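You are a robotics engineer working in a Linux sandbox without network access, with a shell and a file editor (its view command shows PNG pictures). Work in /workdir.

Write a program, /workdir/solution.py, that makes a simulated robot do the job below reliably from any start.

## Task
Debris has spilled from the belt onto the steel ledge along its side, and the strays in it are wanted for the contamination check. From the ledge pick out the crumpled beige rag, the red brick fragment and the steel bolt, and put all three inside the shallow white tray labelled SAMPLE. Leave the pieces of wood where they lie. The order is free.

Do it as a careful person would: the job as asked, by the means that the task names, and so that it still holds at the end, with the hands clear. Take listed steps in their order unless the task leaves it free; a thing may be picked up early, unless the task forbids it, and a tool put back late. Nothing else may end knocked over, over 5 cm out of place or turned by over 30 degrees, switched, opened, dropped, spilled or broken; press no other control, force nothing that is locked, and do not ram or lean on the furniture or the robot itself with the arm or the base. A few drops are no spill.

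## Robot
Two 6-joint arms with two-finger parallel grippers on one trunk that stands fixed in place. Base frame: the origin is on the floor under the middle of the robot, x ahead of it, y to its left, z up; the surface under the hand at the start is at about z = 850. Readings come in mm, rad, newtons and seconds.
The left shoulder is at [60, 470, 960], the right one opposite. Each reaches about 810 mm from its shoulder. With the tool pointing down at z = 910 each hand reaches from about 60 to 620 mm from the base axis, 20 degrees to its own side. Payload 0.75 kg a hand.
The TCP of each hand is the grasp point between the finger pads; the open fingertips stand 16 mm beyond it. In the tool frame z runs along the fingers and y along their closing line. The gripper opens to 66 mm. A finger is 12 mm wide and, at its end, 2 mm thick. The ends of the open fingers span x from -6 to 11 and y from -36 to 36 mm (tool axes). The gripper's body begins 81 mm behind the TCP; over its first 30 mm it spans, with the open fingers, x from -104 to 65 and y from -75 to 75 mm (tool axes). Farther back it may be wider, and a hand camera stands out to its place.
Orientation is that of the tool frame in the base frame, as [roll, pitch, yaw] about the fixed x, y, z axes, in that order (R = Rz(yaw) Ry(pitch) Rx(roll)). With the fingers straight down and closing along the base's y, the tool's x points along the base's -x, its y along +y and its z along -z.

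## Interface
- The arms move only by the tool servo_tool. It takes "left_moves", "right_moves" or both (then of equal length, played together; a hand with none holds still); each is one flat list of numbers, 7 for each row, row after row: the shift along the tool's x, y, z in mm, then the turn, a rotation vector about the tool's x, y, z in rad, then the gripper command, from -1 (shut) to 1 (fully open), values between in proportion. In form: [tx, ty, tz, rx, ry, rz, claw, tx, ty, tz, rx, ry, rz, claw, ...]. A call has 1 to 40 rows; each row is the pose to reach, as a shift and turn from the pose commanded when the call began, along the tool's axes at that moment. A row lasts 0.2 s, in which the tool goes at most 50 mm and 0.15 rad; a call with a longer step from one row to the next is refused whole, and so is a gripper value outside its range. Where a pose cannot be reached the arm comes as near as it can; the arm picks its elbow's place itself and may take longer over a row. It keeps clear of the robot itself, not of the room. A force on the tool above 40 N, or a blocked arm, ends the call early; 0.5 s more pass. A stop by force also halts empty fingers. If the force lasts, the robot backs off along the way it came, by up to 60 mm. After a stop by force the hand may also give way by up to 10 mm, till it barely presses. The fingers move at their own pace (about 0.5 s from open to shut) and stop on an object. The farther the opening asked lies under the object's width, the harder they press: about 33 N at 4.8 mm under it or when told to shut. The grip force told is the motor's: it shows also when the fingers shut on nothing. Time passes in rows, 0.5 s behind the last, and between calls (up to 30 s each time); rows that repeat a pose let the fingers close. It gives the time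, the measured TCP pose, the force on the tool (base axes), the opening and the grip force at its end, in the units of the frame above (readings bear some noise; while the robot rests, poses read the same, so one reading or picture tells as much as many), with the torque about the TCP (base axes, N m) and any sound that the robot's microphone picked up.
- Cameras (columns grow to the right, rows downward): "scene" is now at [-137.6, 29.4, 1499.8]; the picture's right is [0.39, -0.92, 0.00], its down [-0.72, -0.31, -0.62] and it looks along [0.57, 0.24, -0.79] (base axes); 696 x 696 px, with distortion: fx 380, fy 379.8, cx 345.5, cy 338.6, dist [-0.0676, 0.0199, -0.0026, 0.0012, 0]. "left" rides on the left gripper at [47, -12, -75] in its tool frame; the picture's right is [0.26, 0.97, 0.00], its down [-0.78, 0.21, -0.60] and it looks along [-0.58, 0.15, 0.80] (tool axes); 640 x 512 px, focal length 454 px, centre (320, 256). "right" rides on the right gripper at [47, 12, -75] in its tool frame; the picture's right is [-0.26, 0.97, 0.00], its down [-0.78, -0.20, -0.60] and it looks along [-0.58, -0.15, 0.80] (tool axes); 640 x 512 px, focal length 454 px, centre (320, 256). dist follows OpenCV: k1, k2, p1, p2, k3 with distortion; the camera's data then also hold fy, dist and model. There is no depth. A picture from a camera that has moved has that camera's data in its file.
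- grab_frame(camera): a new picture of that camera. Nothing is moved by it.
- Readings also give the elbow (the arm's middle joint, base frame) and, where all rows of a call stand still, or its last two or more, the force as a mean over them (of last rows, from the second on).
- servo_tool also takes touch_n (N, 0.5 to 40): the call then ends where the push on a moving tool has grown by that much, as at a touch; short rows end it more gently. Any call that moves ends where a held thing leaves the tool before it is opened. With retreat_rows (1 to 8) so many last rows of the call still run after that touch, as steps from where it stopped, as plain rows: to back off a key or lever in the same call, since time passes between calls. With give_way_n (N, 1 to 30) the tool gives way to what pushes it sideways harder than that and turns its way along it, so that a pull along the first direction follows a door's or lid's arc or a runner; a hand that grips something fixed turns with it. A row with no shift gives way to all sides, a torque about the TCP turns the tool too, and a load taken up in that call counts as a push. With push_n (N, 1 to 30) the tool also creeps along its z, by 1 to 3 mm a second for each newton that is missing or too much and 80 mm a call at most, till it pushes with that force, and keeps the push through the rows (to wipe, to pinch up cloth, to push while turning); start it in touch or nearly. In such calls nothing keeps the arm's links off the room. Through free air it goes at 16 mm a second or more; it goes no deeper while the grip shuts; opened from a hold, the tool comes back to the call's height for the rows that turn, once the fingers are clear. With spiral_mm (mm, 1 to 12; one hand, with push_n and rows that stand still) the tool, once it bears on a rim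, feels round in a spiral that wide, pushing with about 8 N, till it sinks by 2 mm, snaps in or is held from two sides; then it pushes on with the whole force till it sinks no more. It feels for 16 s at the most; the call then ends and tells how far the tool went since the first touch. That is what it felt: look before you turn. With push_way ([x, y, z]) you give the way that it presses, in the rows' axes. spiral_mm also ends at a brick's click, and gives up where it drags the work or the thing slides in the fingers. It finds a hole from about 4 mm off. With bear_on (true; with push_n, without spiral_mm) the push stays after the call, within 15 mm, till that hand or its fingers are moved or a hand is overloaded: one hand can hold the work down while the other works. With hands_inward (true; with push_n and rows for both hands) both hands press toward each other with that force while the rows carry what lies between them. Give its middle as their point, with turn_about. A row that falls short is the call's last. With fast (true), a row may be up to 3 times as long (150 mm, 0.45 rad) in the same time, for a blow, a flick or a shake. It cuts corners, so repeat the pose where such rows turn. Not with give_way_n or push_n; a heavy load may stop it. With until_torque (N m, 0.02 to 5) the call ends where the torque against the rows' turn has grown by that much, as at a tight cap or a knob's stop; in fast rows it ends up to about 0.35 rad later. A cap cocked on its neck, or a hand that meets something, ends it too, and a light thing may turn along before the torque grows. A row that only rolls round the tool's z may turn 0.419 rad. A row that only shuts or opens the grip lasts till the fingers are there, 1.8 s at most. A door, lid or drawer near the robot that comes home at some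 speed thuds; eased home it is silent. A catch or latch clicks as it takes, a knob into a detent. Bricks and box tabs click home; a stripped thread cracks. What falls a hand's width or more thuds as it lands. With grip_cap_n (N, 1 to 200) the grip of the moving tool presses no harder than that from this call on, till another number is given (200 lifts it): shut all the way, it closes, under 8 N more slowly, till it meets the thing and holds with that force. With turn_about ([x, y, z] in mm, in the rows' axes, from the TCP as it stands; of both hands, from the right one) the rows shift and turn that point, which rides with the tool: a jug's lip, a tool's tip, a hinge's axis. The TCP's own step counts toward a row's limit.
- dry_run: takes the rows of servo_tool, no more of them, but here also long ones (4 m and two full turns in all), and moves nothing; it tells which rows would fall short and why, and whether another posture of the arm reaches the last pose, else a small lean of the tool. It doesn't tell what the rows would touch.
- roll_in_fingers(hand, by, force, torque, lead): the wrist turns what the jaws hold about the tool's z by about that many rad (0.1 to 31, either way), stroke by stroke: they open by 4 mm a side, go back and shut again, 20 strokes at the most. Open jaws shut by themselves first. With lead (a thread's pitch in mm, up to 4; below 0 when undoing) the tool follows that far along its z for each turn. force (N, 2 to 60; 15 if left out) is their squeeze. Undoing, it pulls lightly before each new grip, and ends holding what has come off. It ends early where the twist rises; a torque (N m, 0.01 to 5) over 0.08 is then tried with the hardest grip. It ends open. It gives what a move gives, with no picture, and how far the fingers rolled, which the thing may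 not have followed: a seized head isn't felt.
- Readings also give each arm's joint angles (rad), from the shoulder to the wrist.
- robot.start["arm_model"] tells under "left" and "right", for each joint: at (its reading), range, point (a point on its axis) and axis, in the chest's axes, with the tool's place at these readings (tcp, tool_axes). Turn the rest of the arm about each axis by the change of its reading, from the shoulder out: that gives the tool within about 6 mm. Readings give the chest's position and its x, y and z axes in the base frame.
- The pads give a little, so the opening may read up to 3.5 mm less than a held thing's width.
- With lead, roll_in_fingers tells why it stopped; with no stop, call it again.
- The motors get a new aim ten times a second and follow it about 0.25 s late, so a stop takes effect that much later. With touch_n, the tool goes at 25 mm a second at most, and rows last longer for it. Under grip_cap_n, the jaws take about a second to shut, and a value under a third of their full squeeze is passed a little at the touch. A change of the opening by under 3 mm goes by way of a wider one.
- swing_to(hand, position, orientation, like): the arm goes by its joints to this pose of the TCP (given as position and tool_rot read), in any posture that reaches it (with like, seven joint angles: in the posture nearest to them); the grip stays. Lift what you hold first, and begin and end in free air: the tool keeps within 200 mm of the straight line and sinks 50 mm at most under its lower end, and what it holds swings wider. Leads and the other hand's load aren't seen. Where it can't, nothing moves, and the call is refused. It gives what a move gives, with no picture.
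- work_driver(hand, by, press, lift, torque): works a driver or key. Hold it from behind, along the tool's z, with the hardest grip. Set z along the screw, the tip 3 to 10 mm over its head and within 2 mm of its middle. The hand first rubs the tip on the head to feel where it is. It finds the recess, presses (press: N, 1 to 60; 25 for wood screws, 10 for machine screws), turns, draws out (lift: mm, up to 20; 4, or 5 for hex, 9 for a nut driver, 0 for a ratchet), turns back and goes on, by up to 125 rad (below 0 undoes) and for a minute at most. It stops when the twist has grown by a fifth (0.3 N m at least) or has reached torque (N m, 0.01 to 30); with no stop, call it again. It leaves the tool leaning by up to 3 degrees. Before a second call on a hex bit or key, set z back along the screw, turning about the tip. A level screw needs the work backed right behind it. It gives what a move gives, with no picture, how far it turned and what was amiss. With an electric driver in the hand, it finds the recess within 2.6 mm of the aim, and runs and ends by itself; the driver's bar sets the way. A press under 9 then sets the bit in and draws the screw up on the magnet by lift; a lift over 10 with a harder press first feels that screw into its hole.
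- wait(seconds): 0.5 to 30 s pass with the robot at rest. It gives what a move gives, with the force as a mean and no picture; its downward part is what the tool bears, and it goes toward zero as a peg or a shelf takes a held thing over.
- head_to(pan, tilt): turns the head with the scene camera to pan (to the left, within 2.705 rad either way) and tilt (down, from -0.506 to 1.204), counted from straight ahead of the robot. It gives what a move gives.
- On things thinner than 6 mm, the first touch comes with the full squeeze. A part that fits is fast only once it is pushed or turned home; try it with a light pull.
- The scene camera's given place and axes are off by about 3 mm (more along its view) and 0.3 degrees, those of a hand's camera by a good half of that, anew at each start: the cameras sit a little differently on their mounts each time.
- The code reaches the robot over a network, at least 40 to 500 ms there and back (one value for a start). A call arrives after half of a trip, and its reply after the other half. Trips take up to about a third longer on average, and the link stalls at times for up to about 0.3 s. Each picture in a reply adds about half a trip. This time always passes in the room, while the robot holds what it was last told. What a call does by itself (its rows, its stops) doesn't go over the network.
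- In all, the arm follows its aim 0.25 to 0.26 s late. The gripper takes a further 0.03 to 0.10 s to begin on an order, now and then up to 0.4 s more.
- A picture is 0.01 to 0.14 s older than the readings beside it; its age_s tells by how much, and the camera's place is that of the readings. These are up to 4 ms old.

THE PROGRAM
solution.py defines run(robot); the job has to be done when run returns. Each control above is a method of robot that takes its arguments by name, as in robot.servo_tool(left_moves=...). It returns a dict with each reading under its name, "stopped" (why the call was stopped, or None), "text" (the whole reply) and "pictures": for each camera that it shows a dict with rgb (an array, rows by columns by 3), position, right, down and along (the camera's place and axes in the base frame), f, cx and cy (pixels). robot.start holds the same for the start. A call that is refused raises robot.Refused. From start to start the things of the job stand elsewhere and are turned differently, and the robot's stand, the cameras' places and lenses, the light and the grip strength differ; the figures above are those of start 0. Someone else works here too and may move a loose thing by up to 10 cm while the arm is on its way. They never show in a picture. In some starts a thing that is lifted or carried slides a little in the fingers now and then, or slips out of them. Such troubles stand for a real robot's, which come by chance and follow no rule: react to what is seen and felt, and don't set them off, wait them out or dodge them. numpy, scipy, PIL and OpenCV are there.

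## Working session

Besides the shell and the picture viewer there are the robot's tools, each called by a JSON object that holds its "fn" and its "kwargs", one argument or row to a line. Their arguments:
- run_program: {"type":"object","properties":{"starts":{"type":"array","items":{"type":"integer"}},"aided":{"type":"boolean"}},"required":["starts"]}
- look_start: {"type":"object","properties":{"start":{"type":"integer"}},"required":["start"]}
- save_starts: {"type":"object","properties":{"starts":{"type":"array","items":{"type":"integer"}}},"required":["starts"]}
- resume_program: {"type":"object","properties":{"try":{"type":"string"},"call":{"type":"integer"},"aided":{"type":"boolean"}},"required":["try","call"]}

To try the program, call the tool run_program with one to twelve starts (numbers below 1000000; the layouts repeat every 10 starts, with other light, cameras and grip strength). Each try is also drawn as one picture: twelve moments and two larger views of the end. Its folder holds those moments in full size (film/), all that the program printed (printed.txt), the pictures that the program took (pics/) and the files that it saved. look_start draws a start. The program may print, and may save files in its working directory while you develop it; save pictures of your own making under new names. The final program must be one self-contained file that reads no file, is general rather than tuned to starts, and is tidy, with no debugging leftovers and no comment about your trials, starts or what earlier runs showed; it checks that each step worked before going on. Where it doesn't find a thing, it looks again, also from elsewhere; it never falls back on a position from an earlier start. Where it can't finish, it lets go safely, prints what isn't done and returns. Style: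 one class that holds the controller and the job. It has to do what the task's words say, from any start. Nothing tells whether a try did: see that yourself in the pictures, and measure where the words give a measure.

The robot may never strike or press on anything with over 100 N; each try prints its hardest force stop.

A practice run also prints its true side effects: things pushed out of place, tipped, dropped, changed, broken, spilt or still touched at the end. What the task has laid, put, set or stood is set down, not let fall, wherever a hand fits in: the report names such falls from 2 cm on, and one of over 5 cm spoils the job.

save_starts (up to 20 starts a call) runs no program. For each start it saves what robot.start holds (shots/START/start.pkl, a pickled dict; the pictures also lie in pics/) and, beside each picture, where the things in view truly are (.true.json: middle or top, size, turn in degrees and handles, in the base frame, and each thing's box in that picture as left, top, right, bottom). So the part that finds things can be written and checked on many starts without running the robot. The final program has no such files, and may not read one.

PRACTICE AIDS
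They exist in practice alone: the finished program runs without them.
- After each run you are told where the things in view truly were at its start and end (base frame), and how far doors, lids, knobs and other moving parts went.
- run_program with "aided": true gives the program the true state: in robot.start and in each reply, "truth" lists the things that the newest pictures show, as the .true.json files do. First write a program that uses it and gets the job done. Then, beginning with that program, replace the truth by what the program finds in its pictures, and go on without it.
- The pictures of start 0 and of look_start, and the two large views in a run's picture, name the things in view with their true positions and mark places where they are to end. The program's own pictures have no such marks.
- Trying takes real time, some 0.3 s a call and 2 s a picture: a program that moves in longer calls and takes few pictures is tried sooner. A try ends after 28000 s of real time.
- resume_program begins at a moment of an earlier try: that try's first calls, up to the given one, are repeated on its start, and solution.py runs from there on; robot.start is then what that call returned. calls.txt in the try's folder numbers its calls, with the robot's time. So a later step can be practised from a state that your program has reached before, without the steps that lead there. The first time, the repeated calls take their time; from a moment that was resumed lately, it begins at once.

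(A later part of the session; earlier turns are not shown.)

View /tmp/m0.png

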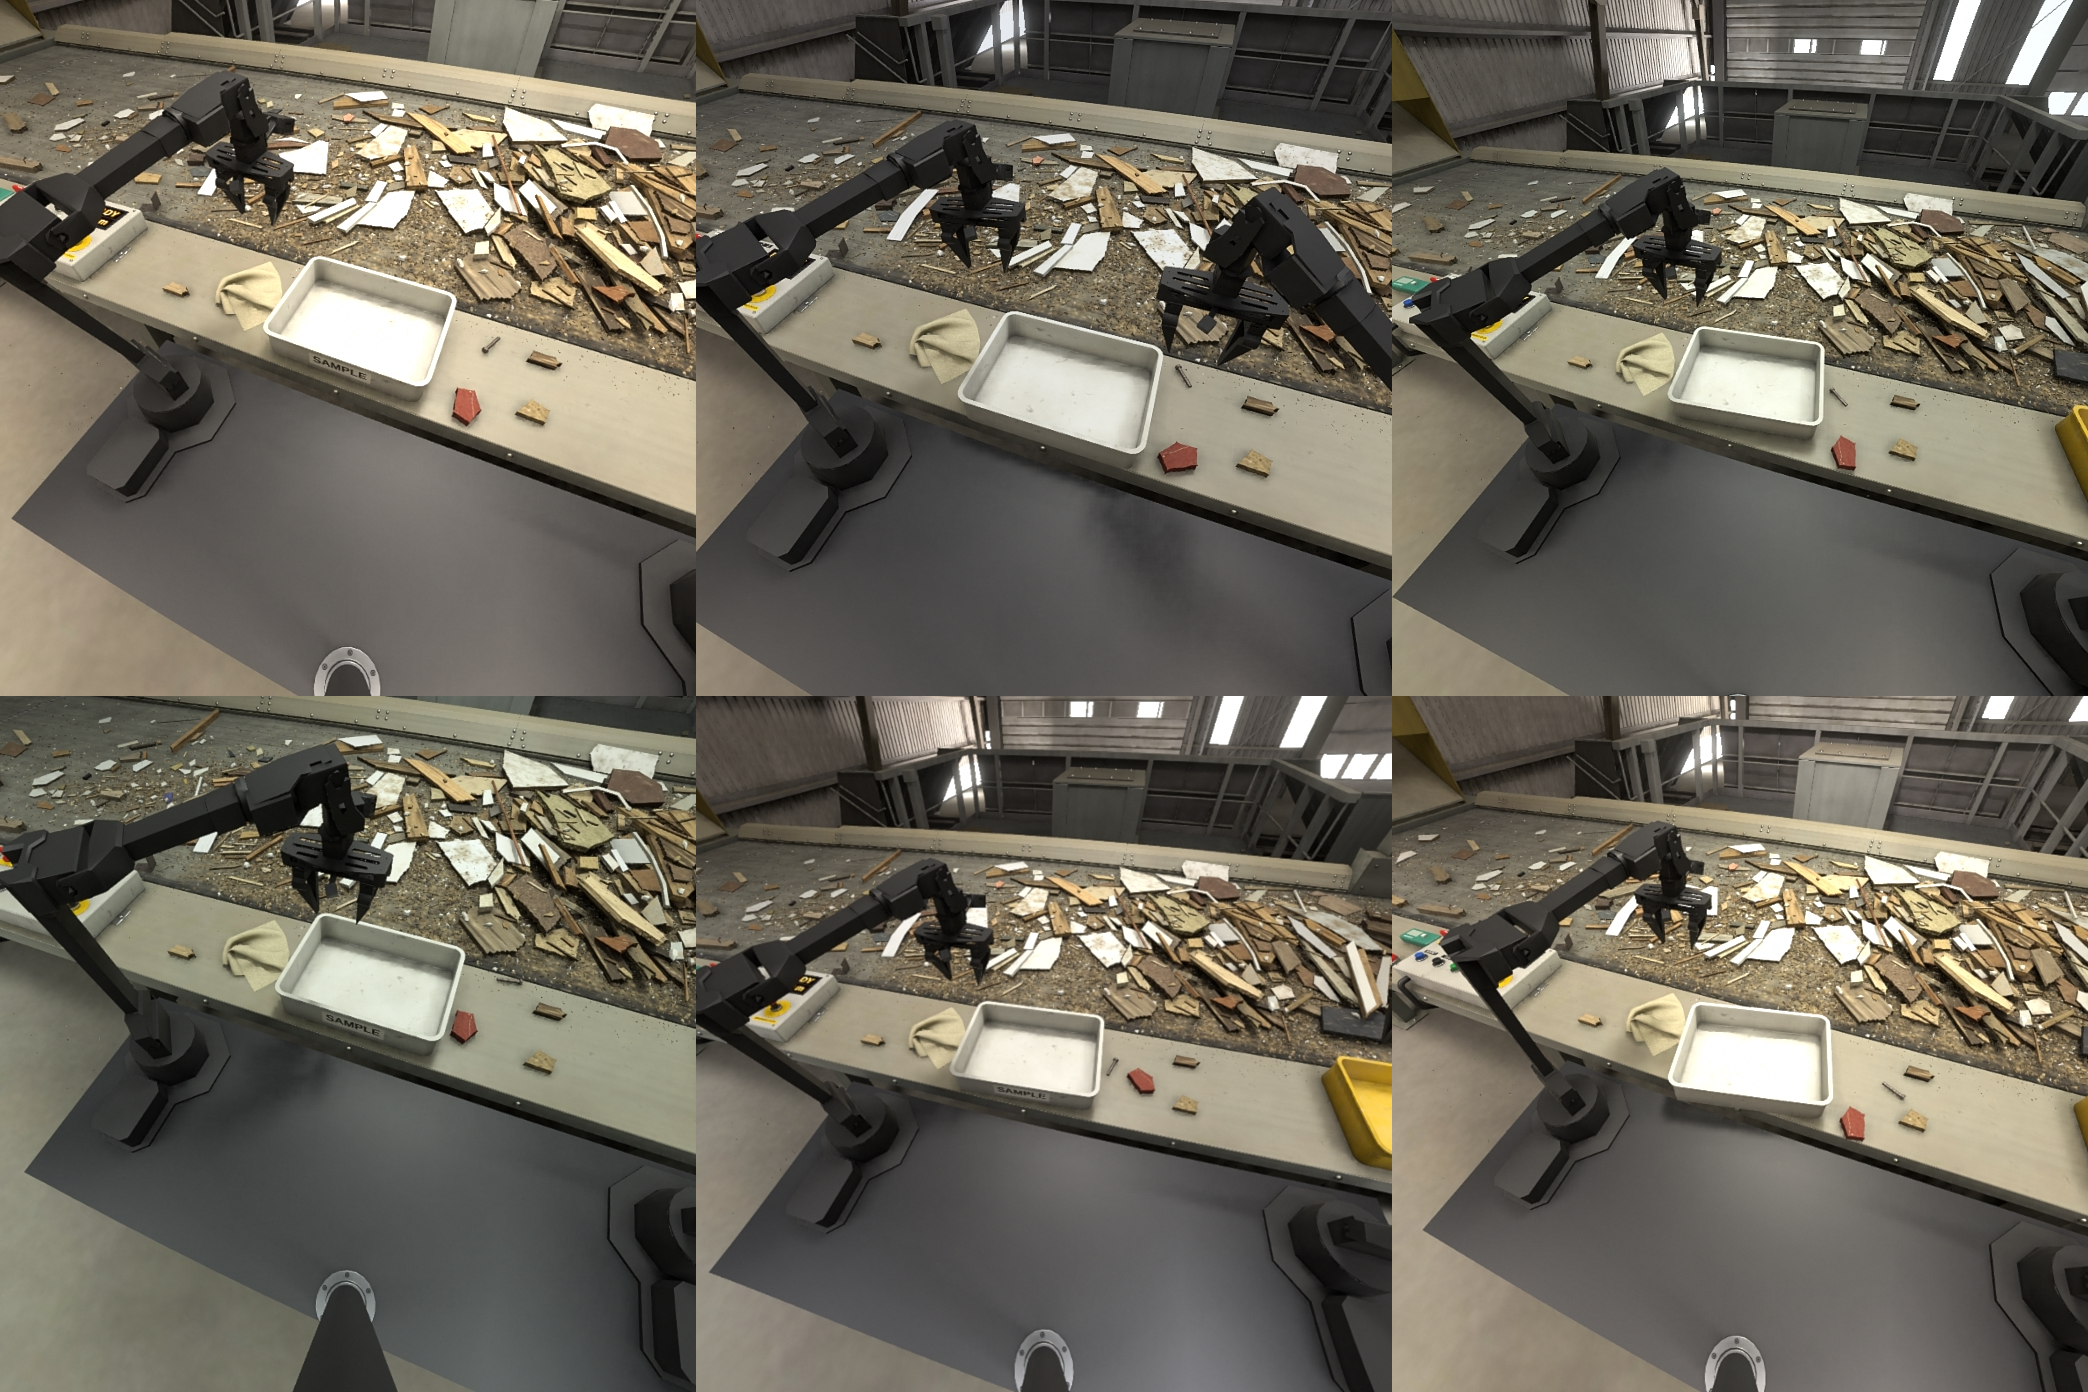

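View /tmp/m1.png

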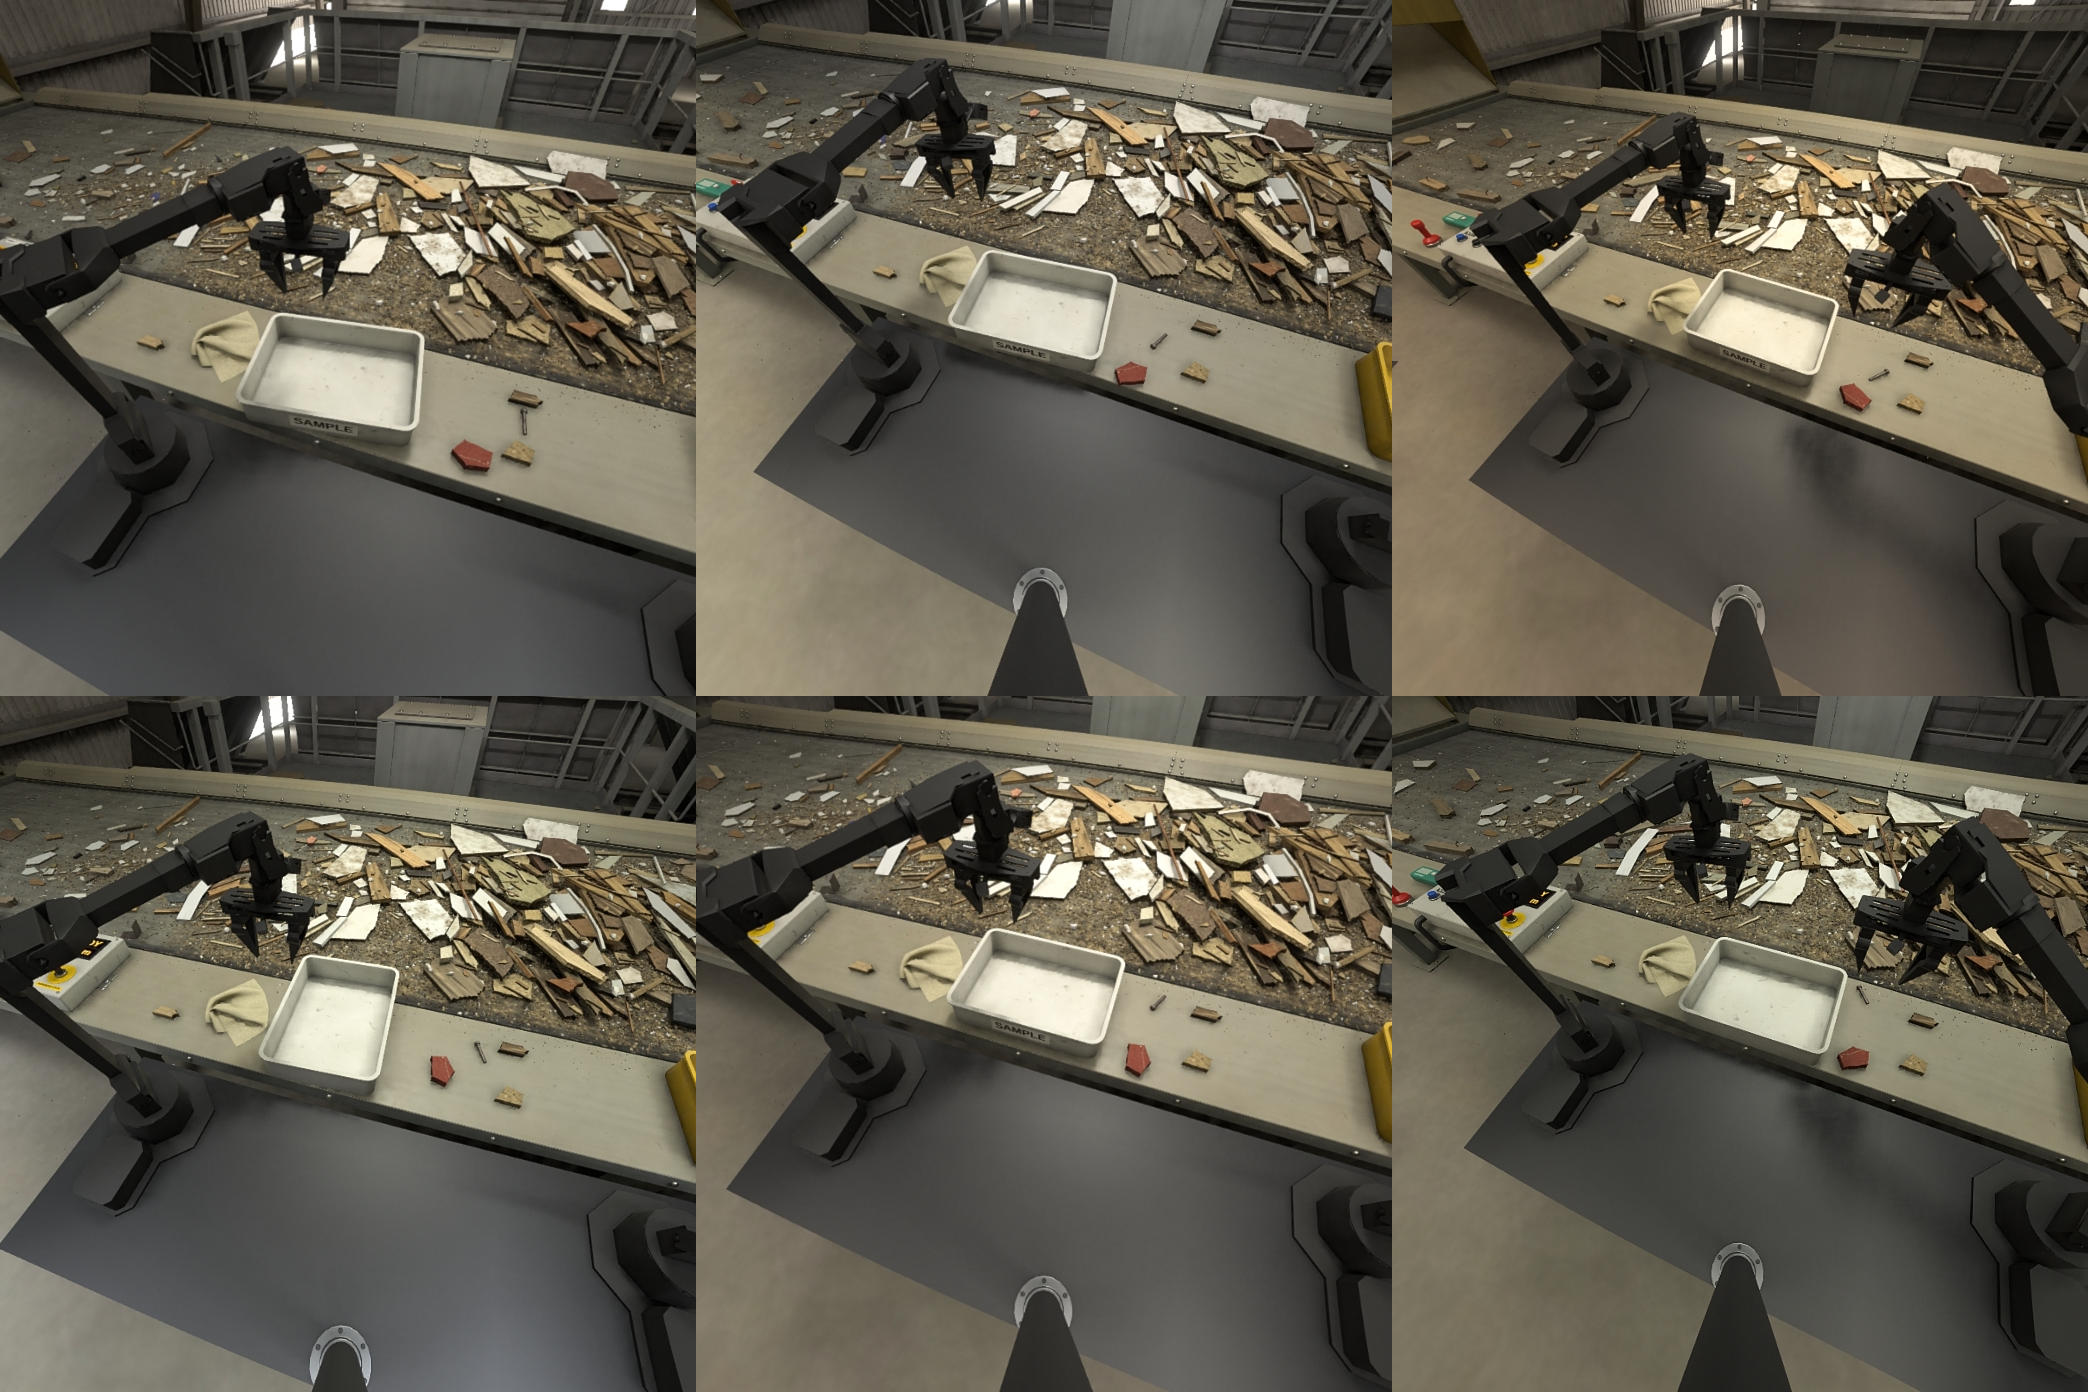

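```bash
mkdir -p /workdir/dev; cd /workdir; cat > dev/common.py <<'EOF'
import numpy as np, cv2, pickle, json
from scipy.spatial.transform import Rotation as Rot
def project(pic, P):
    P=np.asarray(P,float); d=P-pic['position']
    x=d@pic['right']; y=d@pic['down']; z=d@pic['along']
    x=x/z; y=y/z
    if 'dist' in pic:
        k1,k2,p1,p2,k3=pic['dist']; r2=x*x+y*y; g=1+r2*(k1+r2*(k2+r2*k3))
        x,y=x*g+2*p1*x*y+p2*(r2+2*x*x), y*g+p1*(r2+2*y*y)+2*p2*x*y
    return np.stack([pic['f']*x+pic['cx'], pic.get('fy',pic['f'])*y+pic['cy']],-1)
def top(pic,z=850,x=(150,600),y=(-500,800),s=1.0):
    xs=np.arange(x[1],x[0],-s); ys=np.arange(y[1],y[0],-s)
    X,Y=np.meshgrid(xs,ys,indexing='ij')
    uv=project(pic,np.stack([X,Y,np.full_like(X,z,dtype=float)],-1)).astype(np.float32)
    return cv2.remap(pic['rgb'],uv[...,0],uv[...,1],cv2.INTER_CUBIC)
def start(i): return pickle.load(open(f'/workdir/shots/{i}/start.pkl','rb'))
def truth(i,c='scene'): return json.load(open(f'/workdir/shots/{i}/pics/000_{c}.true.json'))['things']
def save(n,rgb): cv2.imwrite(n,np.ascontiguousarray(rgb[...,::-1]))
EOF
cd dev; python3 -c "
from common import *
ims=[top(start(i)['pictures']['scene']) for i in (0,3,16)]
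save('/tmp/a.png',np.vstack(ims))
ims=[start(i)['pictures']['right']['rgb'] for i in (1,8,13,14)]
save('/tmp/b.png',np.vstack([np.hstack(ims[:2]),np.hstack(ims[2:])]))
"
cat > /workdir/solution.py <<'EOF'
import numpy as np, pickle
from scipy.spatial.transform import Rotation as Rot
LOG=[]
def down(yaw):
    return Rot.from_euler('xyz',[np.pi,0,np.pi+yaw]).as_matrix()
class C:
    def __init__(s,r):
        s.r=r; s.st=r.start; s.g={'left':1,'right':1}
    def pose(s,h):
        return np.array(s.st[h+'_position']),Rot.from_euler('xyz',s.st[h+'_tool_rot']).as_matrix()
    def go(s,h,p,R,step=30,**kw):
        p0,R0=s.pose(h); t=R0.T@(np.array(p)-p0); w=Rot.from_matrix(R0.T@R).as_rotvec()
        n=int(max(1,np.ceil(np.linalg.norm(t)/step),np.ceil(np.linalg.norm(w)/0.12)))
        rows=[]
        for i in range(1,n+1): rows+=list(t*i/n)+list(w*i/n)+[s.g[h]]
        s.st=s.r.servo_tool(**{h+'_moves':[float(v) for v in rows]},**kw)
        p1,R1=s.pose(h)
        print('go',h,np.round(p),'err',np.round(p1-p,1),np.round(np.degrees(Rot.from_matrix(R1@R.T).as_rotvec()),2),'F',s.st[h+'_contact_force'],s.st['stopped'],'t',s.st['time'],list(s.st['pictures']))
    def snap(s,c,tag):
        x=s.r.grab_frame(camera=c); LOG.append((tag,c,x,{k:v for k,v in s.st.items() if k!='pictures'})); return x
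def run(robot):
    c=C(robot)
    T={t['name']:t for t in robot.start['truth']} if isinstance(robot.start['truth'],list) else None
    if T is None: print(robot.start['truth'])
    x=robot.head_to(pan=0.15,tilt=0.9); print(x['text'], list(x['pictures']))
    x=c.snap('scene','s0'); print(x['text'], x.keys())
    b=np.array(T['brick fragment']['centre'])
    print(robot.dry_run(right_moves=[0,500,0,0,0,0,1])['text'])
    print(robot.dry_run(right_moves=[0,700,200,0,0,0,1])['text'])
    for z in (1080,1000,950,910):
        c.go('right',[b[0],b[1],z],down(0))
        if z==1080: print(c.st['text'])
        c.go('right',[b[0],b[1],z],down(0))
        c.snap('right',f'b{z}')
    c.snap('scene','s1')
    for yaw in (0,0.8,1.6,-0.8):
        c.go('right',[b[0]+50,b[1]-40,1000],down(yaw))
        c.go('right',[b[0]+50,b[1]-40,1000],down(yaw))
        c.snap('right',f'y{yaw}')
        c.snap('scene',f'sy{yaw}')
    p=np.array([380,-300,900.])
    c.go('right',p+[0,0,100],down(0.3))
    c.go('right',p,down(0.3))
    c.go('right',p,down(0.3))
    c.go('right',p-[0,0,60],down(0.3),step=5,touch_n=4)
    print(c.st['text'])
    c.snap('right','touch'); c.snap('scene','touch')
    print(robot.wait(seconds=1)['text'])
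    c.go('right',p,down(0.3))
    pickle.dump(LOG,open('log.pkl','wb'))
EOF
```

```text
(no output)
```

View /tmp/a.png

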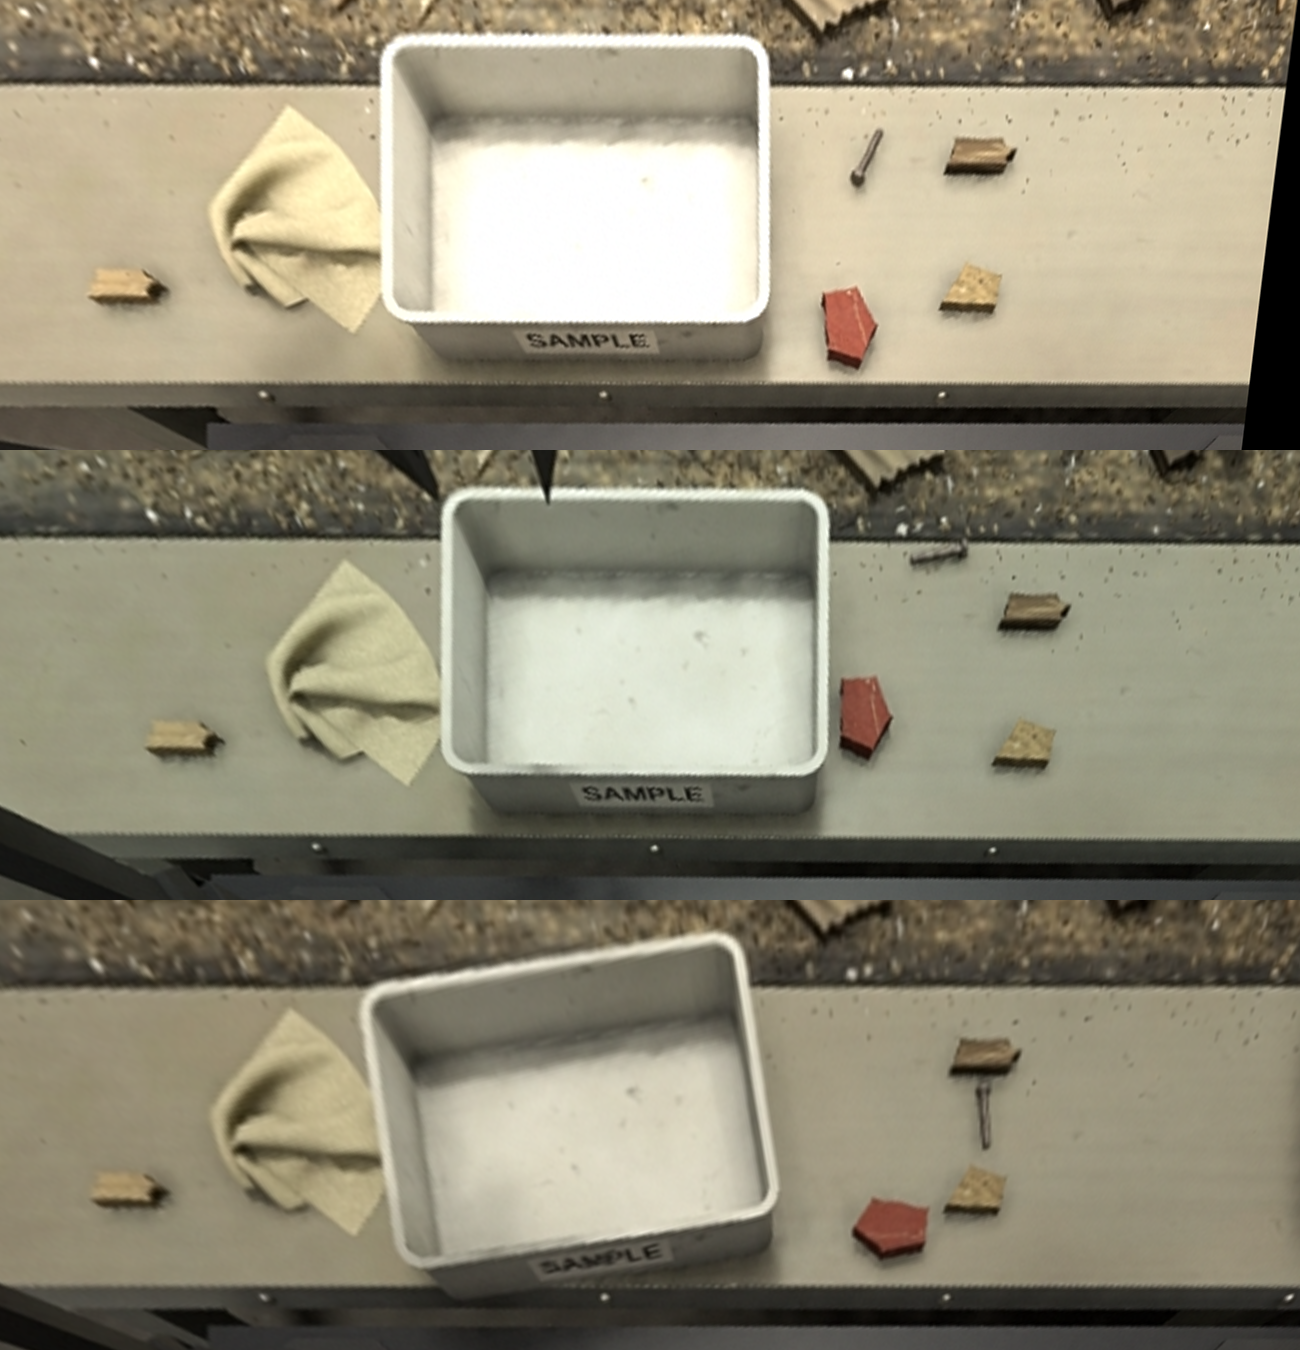

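View /tmp/b.png

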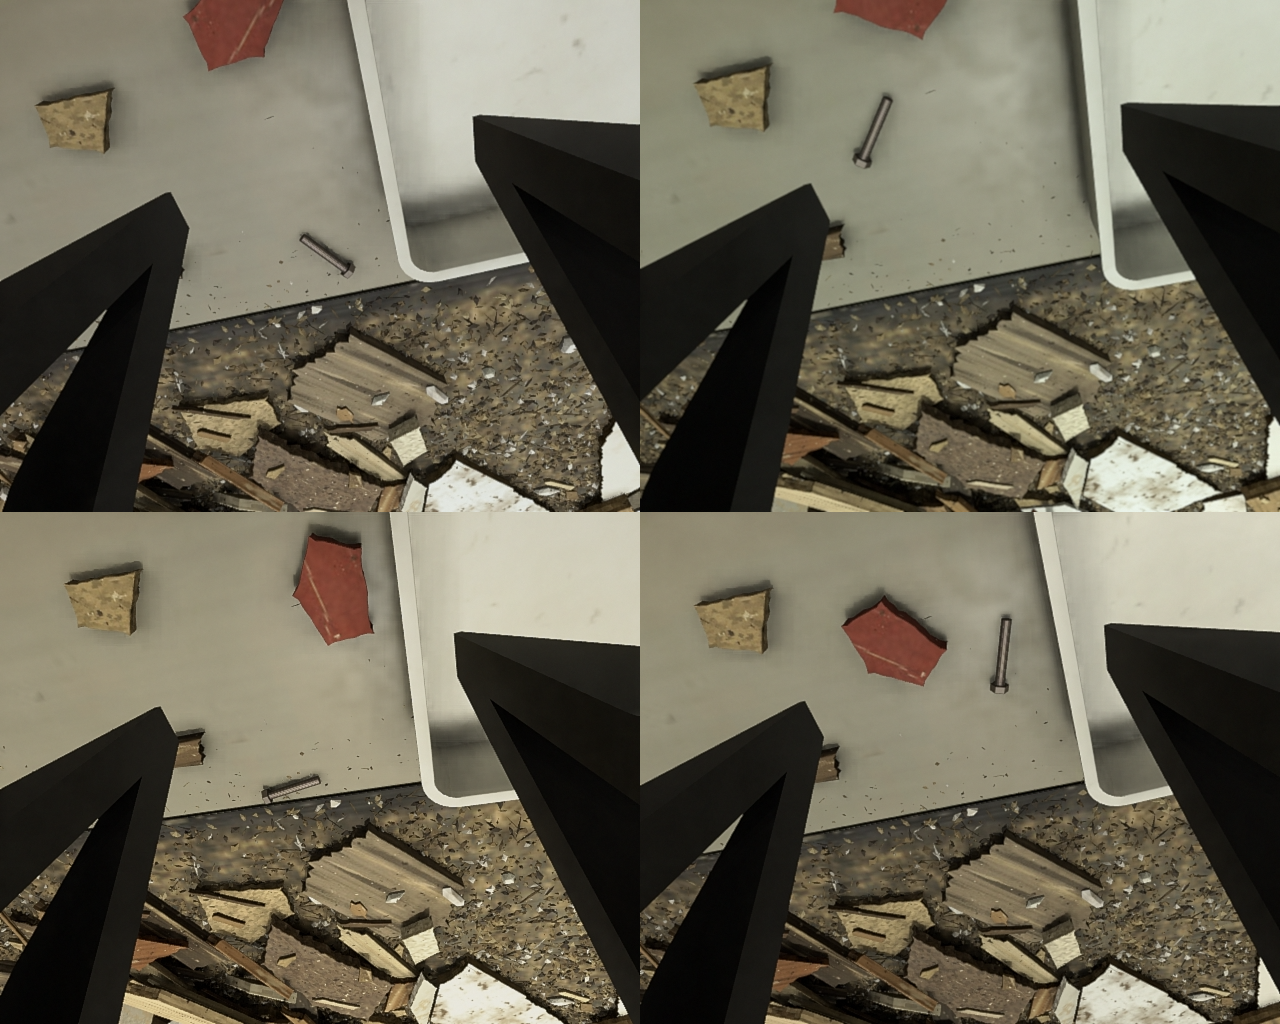

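{"fn": "run_program", "kwargs": {
  "starts": [0],
  "aided": true
}}

```text
start 0: the program ran to its end; ended at 38 s after 41 calls; force stops 0; side effects: none; picture: runs/002_start0/film.png
truly, at the start (base frame, mm): brick fragment middle [257.0, -50.0, 859.0], turned 12.0 degrees; sample tray middle [350.0, 200.0, 887.0], turned -90.0 degrees; steel bolt middle [432.0, -69.0, 856.0], turned 156.0 degrees; rag middle [353.0, 498.0, 861.0], its own corners [[345.0, 525.0, 851.0], [293.0, 473.0, 851.0], [259.0, 443.0, 851.0], [485.0, 507.0, 851.0]], 46% lying open; pine sample middle [300.0, 660.0, 857.0], turned -90.0 degrees; plastic tray middle [355.0, -690.0, 887.0], turned -90.0 degrees; pine splinter middle [607.0, 428.0, 853.0], turned -48.0 degrees; pine splinter middle [608.0, 350.0, 853.0], turned -34.0 degrees; pine splinter middle [612.0, 488.0, 852.0], turned -66.0 degrees; weathered splinter middle [607.0, -371.0, 892.0], turned -127.0 degrees; pine splinter middle [654.0, 530.0, 852.0], turned -38.0 degrees; chipboard sample middle [301.0, -170.0, 857.0], turned -90.0 degrees; pine splinter middle [622.0, -472.0, 867.0], turned -3.0 degrees; plaster lump middle [624.0, 192.0, 856.0], turned -47.0 degrees; chipboard chip middle [598.0, -338.0, 868.0], turned -130.0 degrees; weathered wood sample middle [430.0, -180.0, 857.0], turned -90.0 degrees
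truly, at the end (base frame, mm): brick fragment middle [257.0, -50.0, 859.0], turned 12.0 degrees; sample tray middle [350.0, 200.0, 887.0], turned -90.0 degrees; steel bolt middle [432.0, -69.0, 856.0], turned 156.0 degrees; rag middle [353.0, 498.0, 861.0], its own corners [[345.0, 525.0, 851.0], [293.0, 473.0, 851.0], [259.0, 443.0, 851.0], [485.0, 507.0, 851.0]], 46% lying open; weathered wood sample middle [430.0, -180.0, 857.0], turned -90.0 degrees; chipboard sample middle [301.0, -170.0, 857.0], turned -90.0 degrees; pine splinter middle [626.0, -305.0, 868.0], turned -103.0 degrees; weathered splinter middle [620.0, -193.0, 865.0], turned -117.0 degrees; weathered offcut middle [665.0, -295.0, 857.0], turned -154.0 degrees; pine block middle [667.0, -303.0, 886.0], turned -114.0 degrees; pine splinter middle [658.0, -205.0, 865.0], turned -127.0 degrees; chipboard piece middle [647.0, -183.0, 856.0], turned -66.0 degrees; pine offcut middle [671.0, -385.0, 857.0], turned -146.0 degrees; plaster lump middle [686.0, -442.0, 884.0], turned -5.0 degrees; weathered offcut middle [724.0, -363.0, 871.0], turned -120.0 degrees; weathered batten middle [720.0, -398.0, 857.0], turned -142.0 degrees
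0.06 -0.1   0.02] F [-6.6, -8.2, -6.0] None t 27.2 []
go right [ 380. -300. 1000.] err [ 1.   2.4 -4.8] [ 0.21  1.2  -0.43] F [14.8, 8.7, 2.8] None t 30.1 []
go right [ 380. -300.  900.] err [ 0.6  0.3 13.3] [ 1.02 -1.25 -0.3 ] F [2.8, 1.5, 6.9] None t 31.5 []
go right [ 380. -300.  900.] err [-0.9 -0.8 -1.6] [-0.16 -0.17  0.15] F [0.3, -1.0, 4.8] None t 32.3 []
go right [ 380. -300.  840.] err [ 1.5  0.3 26.4] [ 0.03 -0.17  0.21] F [0.2, 0.8, -0.9] stopped in row 9 (right hand): the force on the tool changed by as much as was asked; the commanded pose now lies on the row's line, as far along as the tool got t 34.7 []
time: 34.7
left_position: [344.5, 407.4, 1112.2]
left_tool_rot: [3.14, -0.011, 3.14]
left_contact_force: [0.1, 0.1, 0.3]
left_torque: [0.07, -0.01, 0.03]
left_opening: 66.0
left_gripper_force: 0.0
left_joint angles: [0.215, -0.206, 0.0, 1.621, 0.002, 1.737, 0.213]
left_elbow: [56.1, 470.7, 1269.3]
right_position: [381.5, -299.7, 866.4]
right_tool_rot: [3.142, 0.003, -2.838]
right_contact_force: [0.2, 0.8, -0.9]
right_torque: [0.33, -0.4, -0.03]
right_opening: 66.0
right_gripper_force: 0.2
right_joint angles: [0.489, 0.206, 0.0, 1.99, -0.002, 0.942, 0.183]
right_elbow: [165.7, -414.7, 1243.0]
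right joints allow a turn about the tool's z of: [2.793, -3.142]
chest position: [-0.1, -0.2, 959.9]
chest axes: [[1.0, 0.0, 0.0], [0.0, 1.0, 0.0], [0.0, 0.0, 1.0]]
head pan, tilt: [0.15, 0.902]
stopped in row 9 (right hand): the force on the tool changed by as much as was asked; the commanded pose now lies on the row's line, as far along as the tool got
time: 36.6
left_position: [344.5, 407.3, 1112.2]
left_tool_rot: [3.14, -0.011, 3.14]
left_contact_force: [-0.3, -0.6, 0.4]
left_mean force: [-0.49, 0.09, -0.01]
left_torque: [0.05, -0.06, 0.01]
left_opening: 66.0
left_gripper_force: 0.1
left_joint angles: [0.215, -0.206, 0.0, 1.621, 0.002, 1.737, 0.213]
left_elbow: [56.1, 470.7, 1269.3]
right_position: [381.1, -299.9, 866.5]
right_tool_rot: [-3.14, 0.002, -2.845]
right_contact_force: [3.7, 1.3, -1.4]
right_mean force: [2.33, 1.02, -0.77]
right_torque: [0.31, -0.25, -0.08]
right_opening: 66.1
right_gripper_force: 0.0
right_joint angles: [0.489, 0.206, 0.0, 1.99, -0.003, 0.946, 0.192]
right_elbow: [165.7, -414.7, 1243.0]
chest position: [-0.1, -0.2, 959.9]
chest axes: [[1.0, 0.0, 0.0], [0.0, 1.0, 0.0], [0.0, 0.0, 1.0]]
head pan, tilt: [0.15, 0.902]
go right [ 380. -300.  900.] err [ -5.6  -3.3 -11.7] [-1.29  2.12 -0.18] F [-1.2, -0.6, -10.0] None t 37.6 []
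```

```bash
cd /workdir; ls runs/002_start0 runs/002_start0/pics | head -30; grep -v -E '^(left_|chest|head)' runs/002_start0/printed.txt | cut -c1-260 | head -75; cd dev; python3 -c "
from common import *
L=pickle.load(open('../runs/002_start0/log.pkl','rb'))
ims=[]
for tag,c,x,st in L:
    if c=='right':
        p=x['pictures'][c]; im=p['rgb'].copy()
        for t in x['truth']:
            if 'box' in t:
                u=project(p,t['centre']); cv2.circle(im,tuple(int(v) for v in u),4,(0,255,0),-1)
        cv2.putText(im,tag,(10,500),0,1,(255,255,0),2); ims.append(im)
save('/tmp/a.png',np.vstack([np.hstack(ims[i:i+3]) for i in (0,3,6)]))
ims=[cv2.resize(x['pictures'][c]['rgb'][120:470,346:696],None,fx=1.8,fy=1.8,interpolation=cv2.INTER_CUBIC) for tag,c,x,st in L if c=='scene'][1:]
save('/tmp/b.png',np.vstack([np.hstack(ims[i:i+3]) for i in (0,3)]))
"
```

```text
runs/002_start0:
calls.txt
film
film.png
log.pkl
pics
printed.txt
solution.py

runs/002_start0/pics:
000_left.json
000_left.png
000_right.json
000_right.png
000_scene.json
000_scene.png
002_scene.json
002_scene.png
007_right.json
007_right.png
011_right.json
011_right.png
014_right.json
014_right.png
017_right.json
017_right.png
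018_scene.json
018_scene.png
021_right.json
021_right.png
time: 1.2
right_position: [300.3, -470.5, 1158.4]
right_tool_rot: [-3.14, -0.007, -3.141]
right_contact_force: [-0.1, -1.6, 0.8]
right_torque: [0.07, -0.05, 0.05]
right_opening: 66.1
right_gripper_force: 0.0
right_joint angles: [0.0, -0.335, 0.0, 1.585, -0.002, 1.901, -0.002]
right_elbow: [16.6, -470.8, 1261.9]
taken dict_keys(['stopped', 'text', 'taken', 'truth', 'pictures'])
right hand would fall short: row 1 (row 1: joint 5 at its end (1 is at the shoulder); short by 115.0 mm and 0.0 rad; no clear posture reaches the last pose from here)
right hand would fall short: row 1 (row 1: the arm is stretched; short by 217.0 mm and 0.0 rad; no clear posture reaches the last pose from here)
go right [ 257.  -50. 1080.] err [ 0.8 -1.5 -4.6] [-0.89 -0.17 -0.04] F [-7.4, -18.5, -9.4] None t 5.4 []
time: 5.4
right_position: [257.8, -51.5, 1075.4]
right_tool_rot: [-3.126, 0.003, 3.141]
right_contact_force: [-7.4, -18.5, -9.4]
right_torque: [0.12, 0.08, 0.03]
right_opening: 66.1
right_gripper_force: 0.0
right_joint angles: [1.133, 0.401, 0.0, 0.96, -0.009, 1.792, 1.131]
right_elbow: [134.2, -311.1, 1215.1]
right joints allow a turn about the tool's z of: [1.92, -4.189]
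go right [ 257.  -50. 1080.] err [-0.2  0.7  0.1] [-0.21 -0.4   0.09] F [-10.4, -20.0, -12.1] None t 6.2 []
go right [ 257.  -50. 1000.] err [ -0.9   2.6 -11.5] [-1.41  0.69  0.1 ] F [9.3, 18.7, 4.2] None t 7.5 []
go right [ 257.  -50. 1000.] err [ 0.3  0.6 -2.8] [0.02 0.23 0.09] F [9.6, 20.5, 5.0] None t 8.3 []
go right [257. -50. 950.] err [ 0.1 -0.6 10.7] [ 0.89 -0.29 -0.38] F [6.3, 11.1, 4.2] None t 9.5 []
go right [257. -50. 950.] err [0.2 0.1 8.5] [ 0.89 -0.4  -0.32] F [-0.6, -4.5, 3.6] None t 10.4 []
go right [257. -50. 910.] err [1.  0.8 3. ] [ 0.44 -0.29  0.04] F [1.1, 3.3, 5.8] None t 11.5 []
go right [257. -50. 910.] err [ 0.6  0.4 -1.8] [-0.09 -0.11  0.26] F [0.2, -1.7, 3.8] None t 12.3 []
go right [ 307.  -90. 1000.] err [ -2.    0.3 -23.4] [-2.22  1.37  0.4 ] F [-1.6, -1.5, -8.7] None t 14.2 []
go right [ 307.  -90. 1000.] err [-1.5 -0.8 -0.4] [-0.09  0.29  0.09] F [1.4, 3.6, -5.6] None t 15.0 []
go right [ 307.  -90. 1000.] err [ 1.8 -0.4  4. ] [ 0.43 -0.13 -0.42] F [-2.8, -1.6, -8.0] None t 17.3 []
go right [ 307.  -90. 1000.] err [1.  0.4 4.3] [ 0.51 -0.21 -0.14] F [2.8, 3.8, -1.1] None t 18.1 []
go right [ 307.  -90. 1000.] err [0.9 0.5 4.4] [ 0.3  -0.37 -0.37] F [-1.0, -1.5, -2.0] None t 20.4 []
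go right [ 307.  -90. 1000.] err [-0.1  0.3  3.7] [ 0.29 -0.2   0.66] F [5.6, 8.8, 5.2] None t 21.2 []
go right [ 307.  -90. 1000.] err [-0.9 -1.5 -1.9] [-0.14 -0.1   0.42] F [-2.1, -3.7, -2.6] None t 26.4 []
go right [ 307.  -90. 1000.] err [-1.2 -1.2 -1.8] [-0.06 -0.1   0.02] F [-6.6, -8.2, -6.0] None t 27.2 []
go right [ 380. -300. 1000.] err [ 1.   2.4 -4.8] [ 0.21  1.2  -0.43] F [14.8, 8.7, 2.8] None t 30.1 []
go right [ 380. -300.  900.] err [ 0.6  0.3 13.3] [ 1.02 -1.25 -0.3 ] F [2.8, 1.5, 6.9] None t 31.5 []
go right [ 380. -300.  900.] err [-0.9 -0.8 -1.6] [-0.16 -0.17  0.15] F [0.3, -1.0, 4.8] None t 32.3 []
go right [ 380. -300.  840.] err [ 1.5  0.3 26.4] [ 0.03 -0.17  0.21] F [0.2, 0.8, -0.9] stopped in row 9 (right hand): the force on the tool changed by as much as was asked; the commanded pose now lies on the row's line, as far along as the tool got t 34.7 []
time: 34.7
right_position: [381.5, -299.7, 866.4]
right_tool_rot: [3.142, 0.003, -2.838]
right_contact_force: [0.2, 0.8, -0.9]
right_torque: [0.33, -0.4, -0.03]
right_opening: 66.0
right_gripper_force: 0.2
right_joint angles: [0.489, 0.206, 0.0, 1.99, -0.002, 0.942, 0.183]
right_elbow: [165.7, -414.7, 1243.0]
right joints allow a turn about the tool's z of: [2.793, -3.142]
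stopped in row 9 (right hand): the force on the tool changed by as much as was asked; the commanded pose now lies on the row's line, as far along as the tool got
time: 36.6
right_position: [381.1, -299.9, 866.5]
right_tool_rot: [-3.14, 0.002, -2.845]
right_contact_force: [3.7, 1.3, -1.4]
right_mean force: [2.33, 1.02, -0.77]
right_torque: [0.31, -0.25, -0.08]
right_opening: 66.1
right_gripper_force: 0.0
right_joint angles: [0.489, 0.206, 0.0, 1.99, -0.003, 0.946, 0.192]
right_elbow: [165.7, -414.7, 1243.0]
go right [ 380. -300.  900.] err [ -5.6  -3.3 -11.7] [-1.29  2.12 -0.18] F [-1.2, -0.6, -10.0] None t 37.6 []
```

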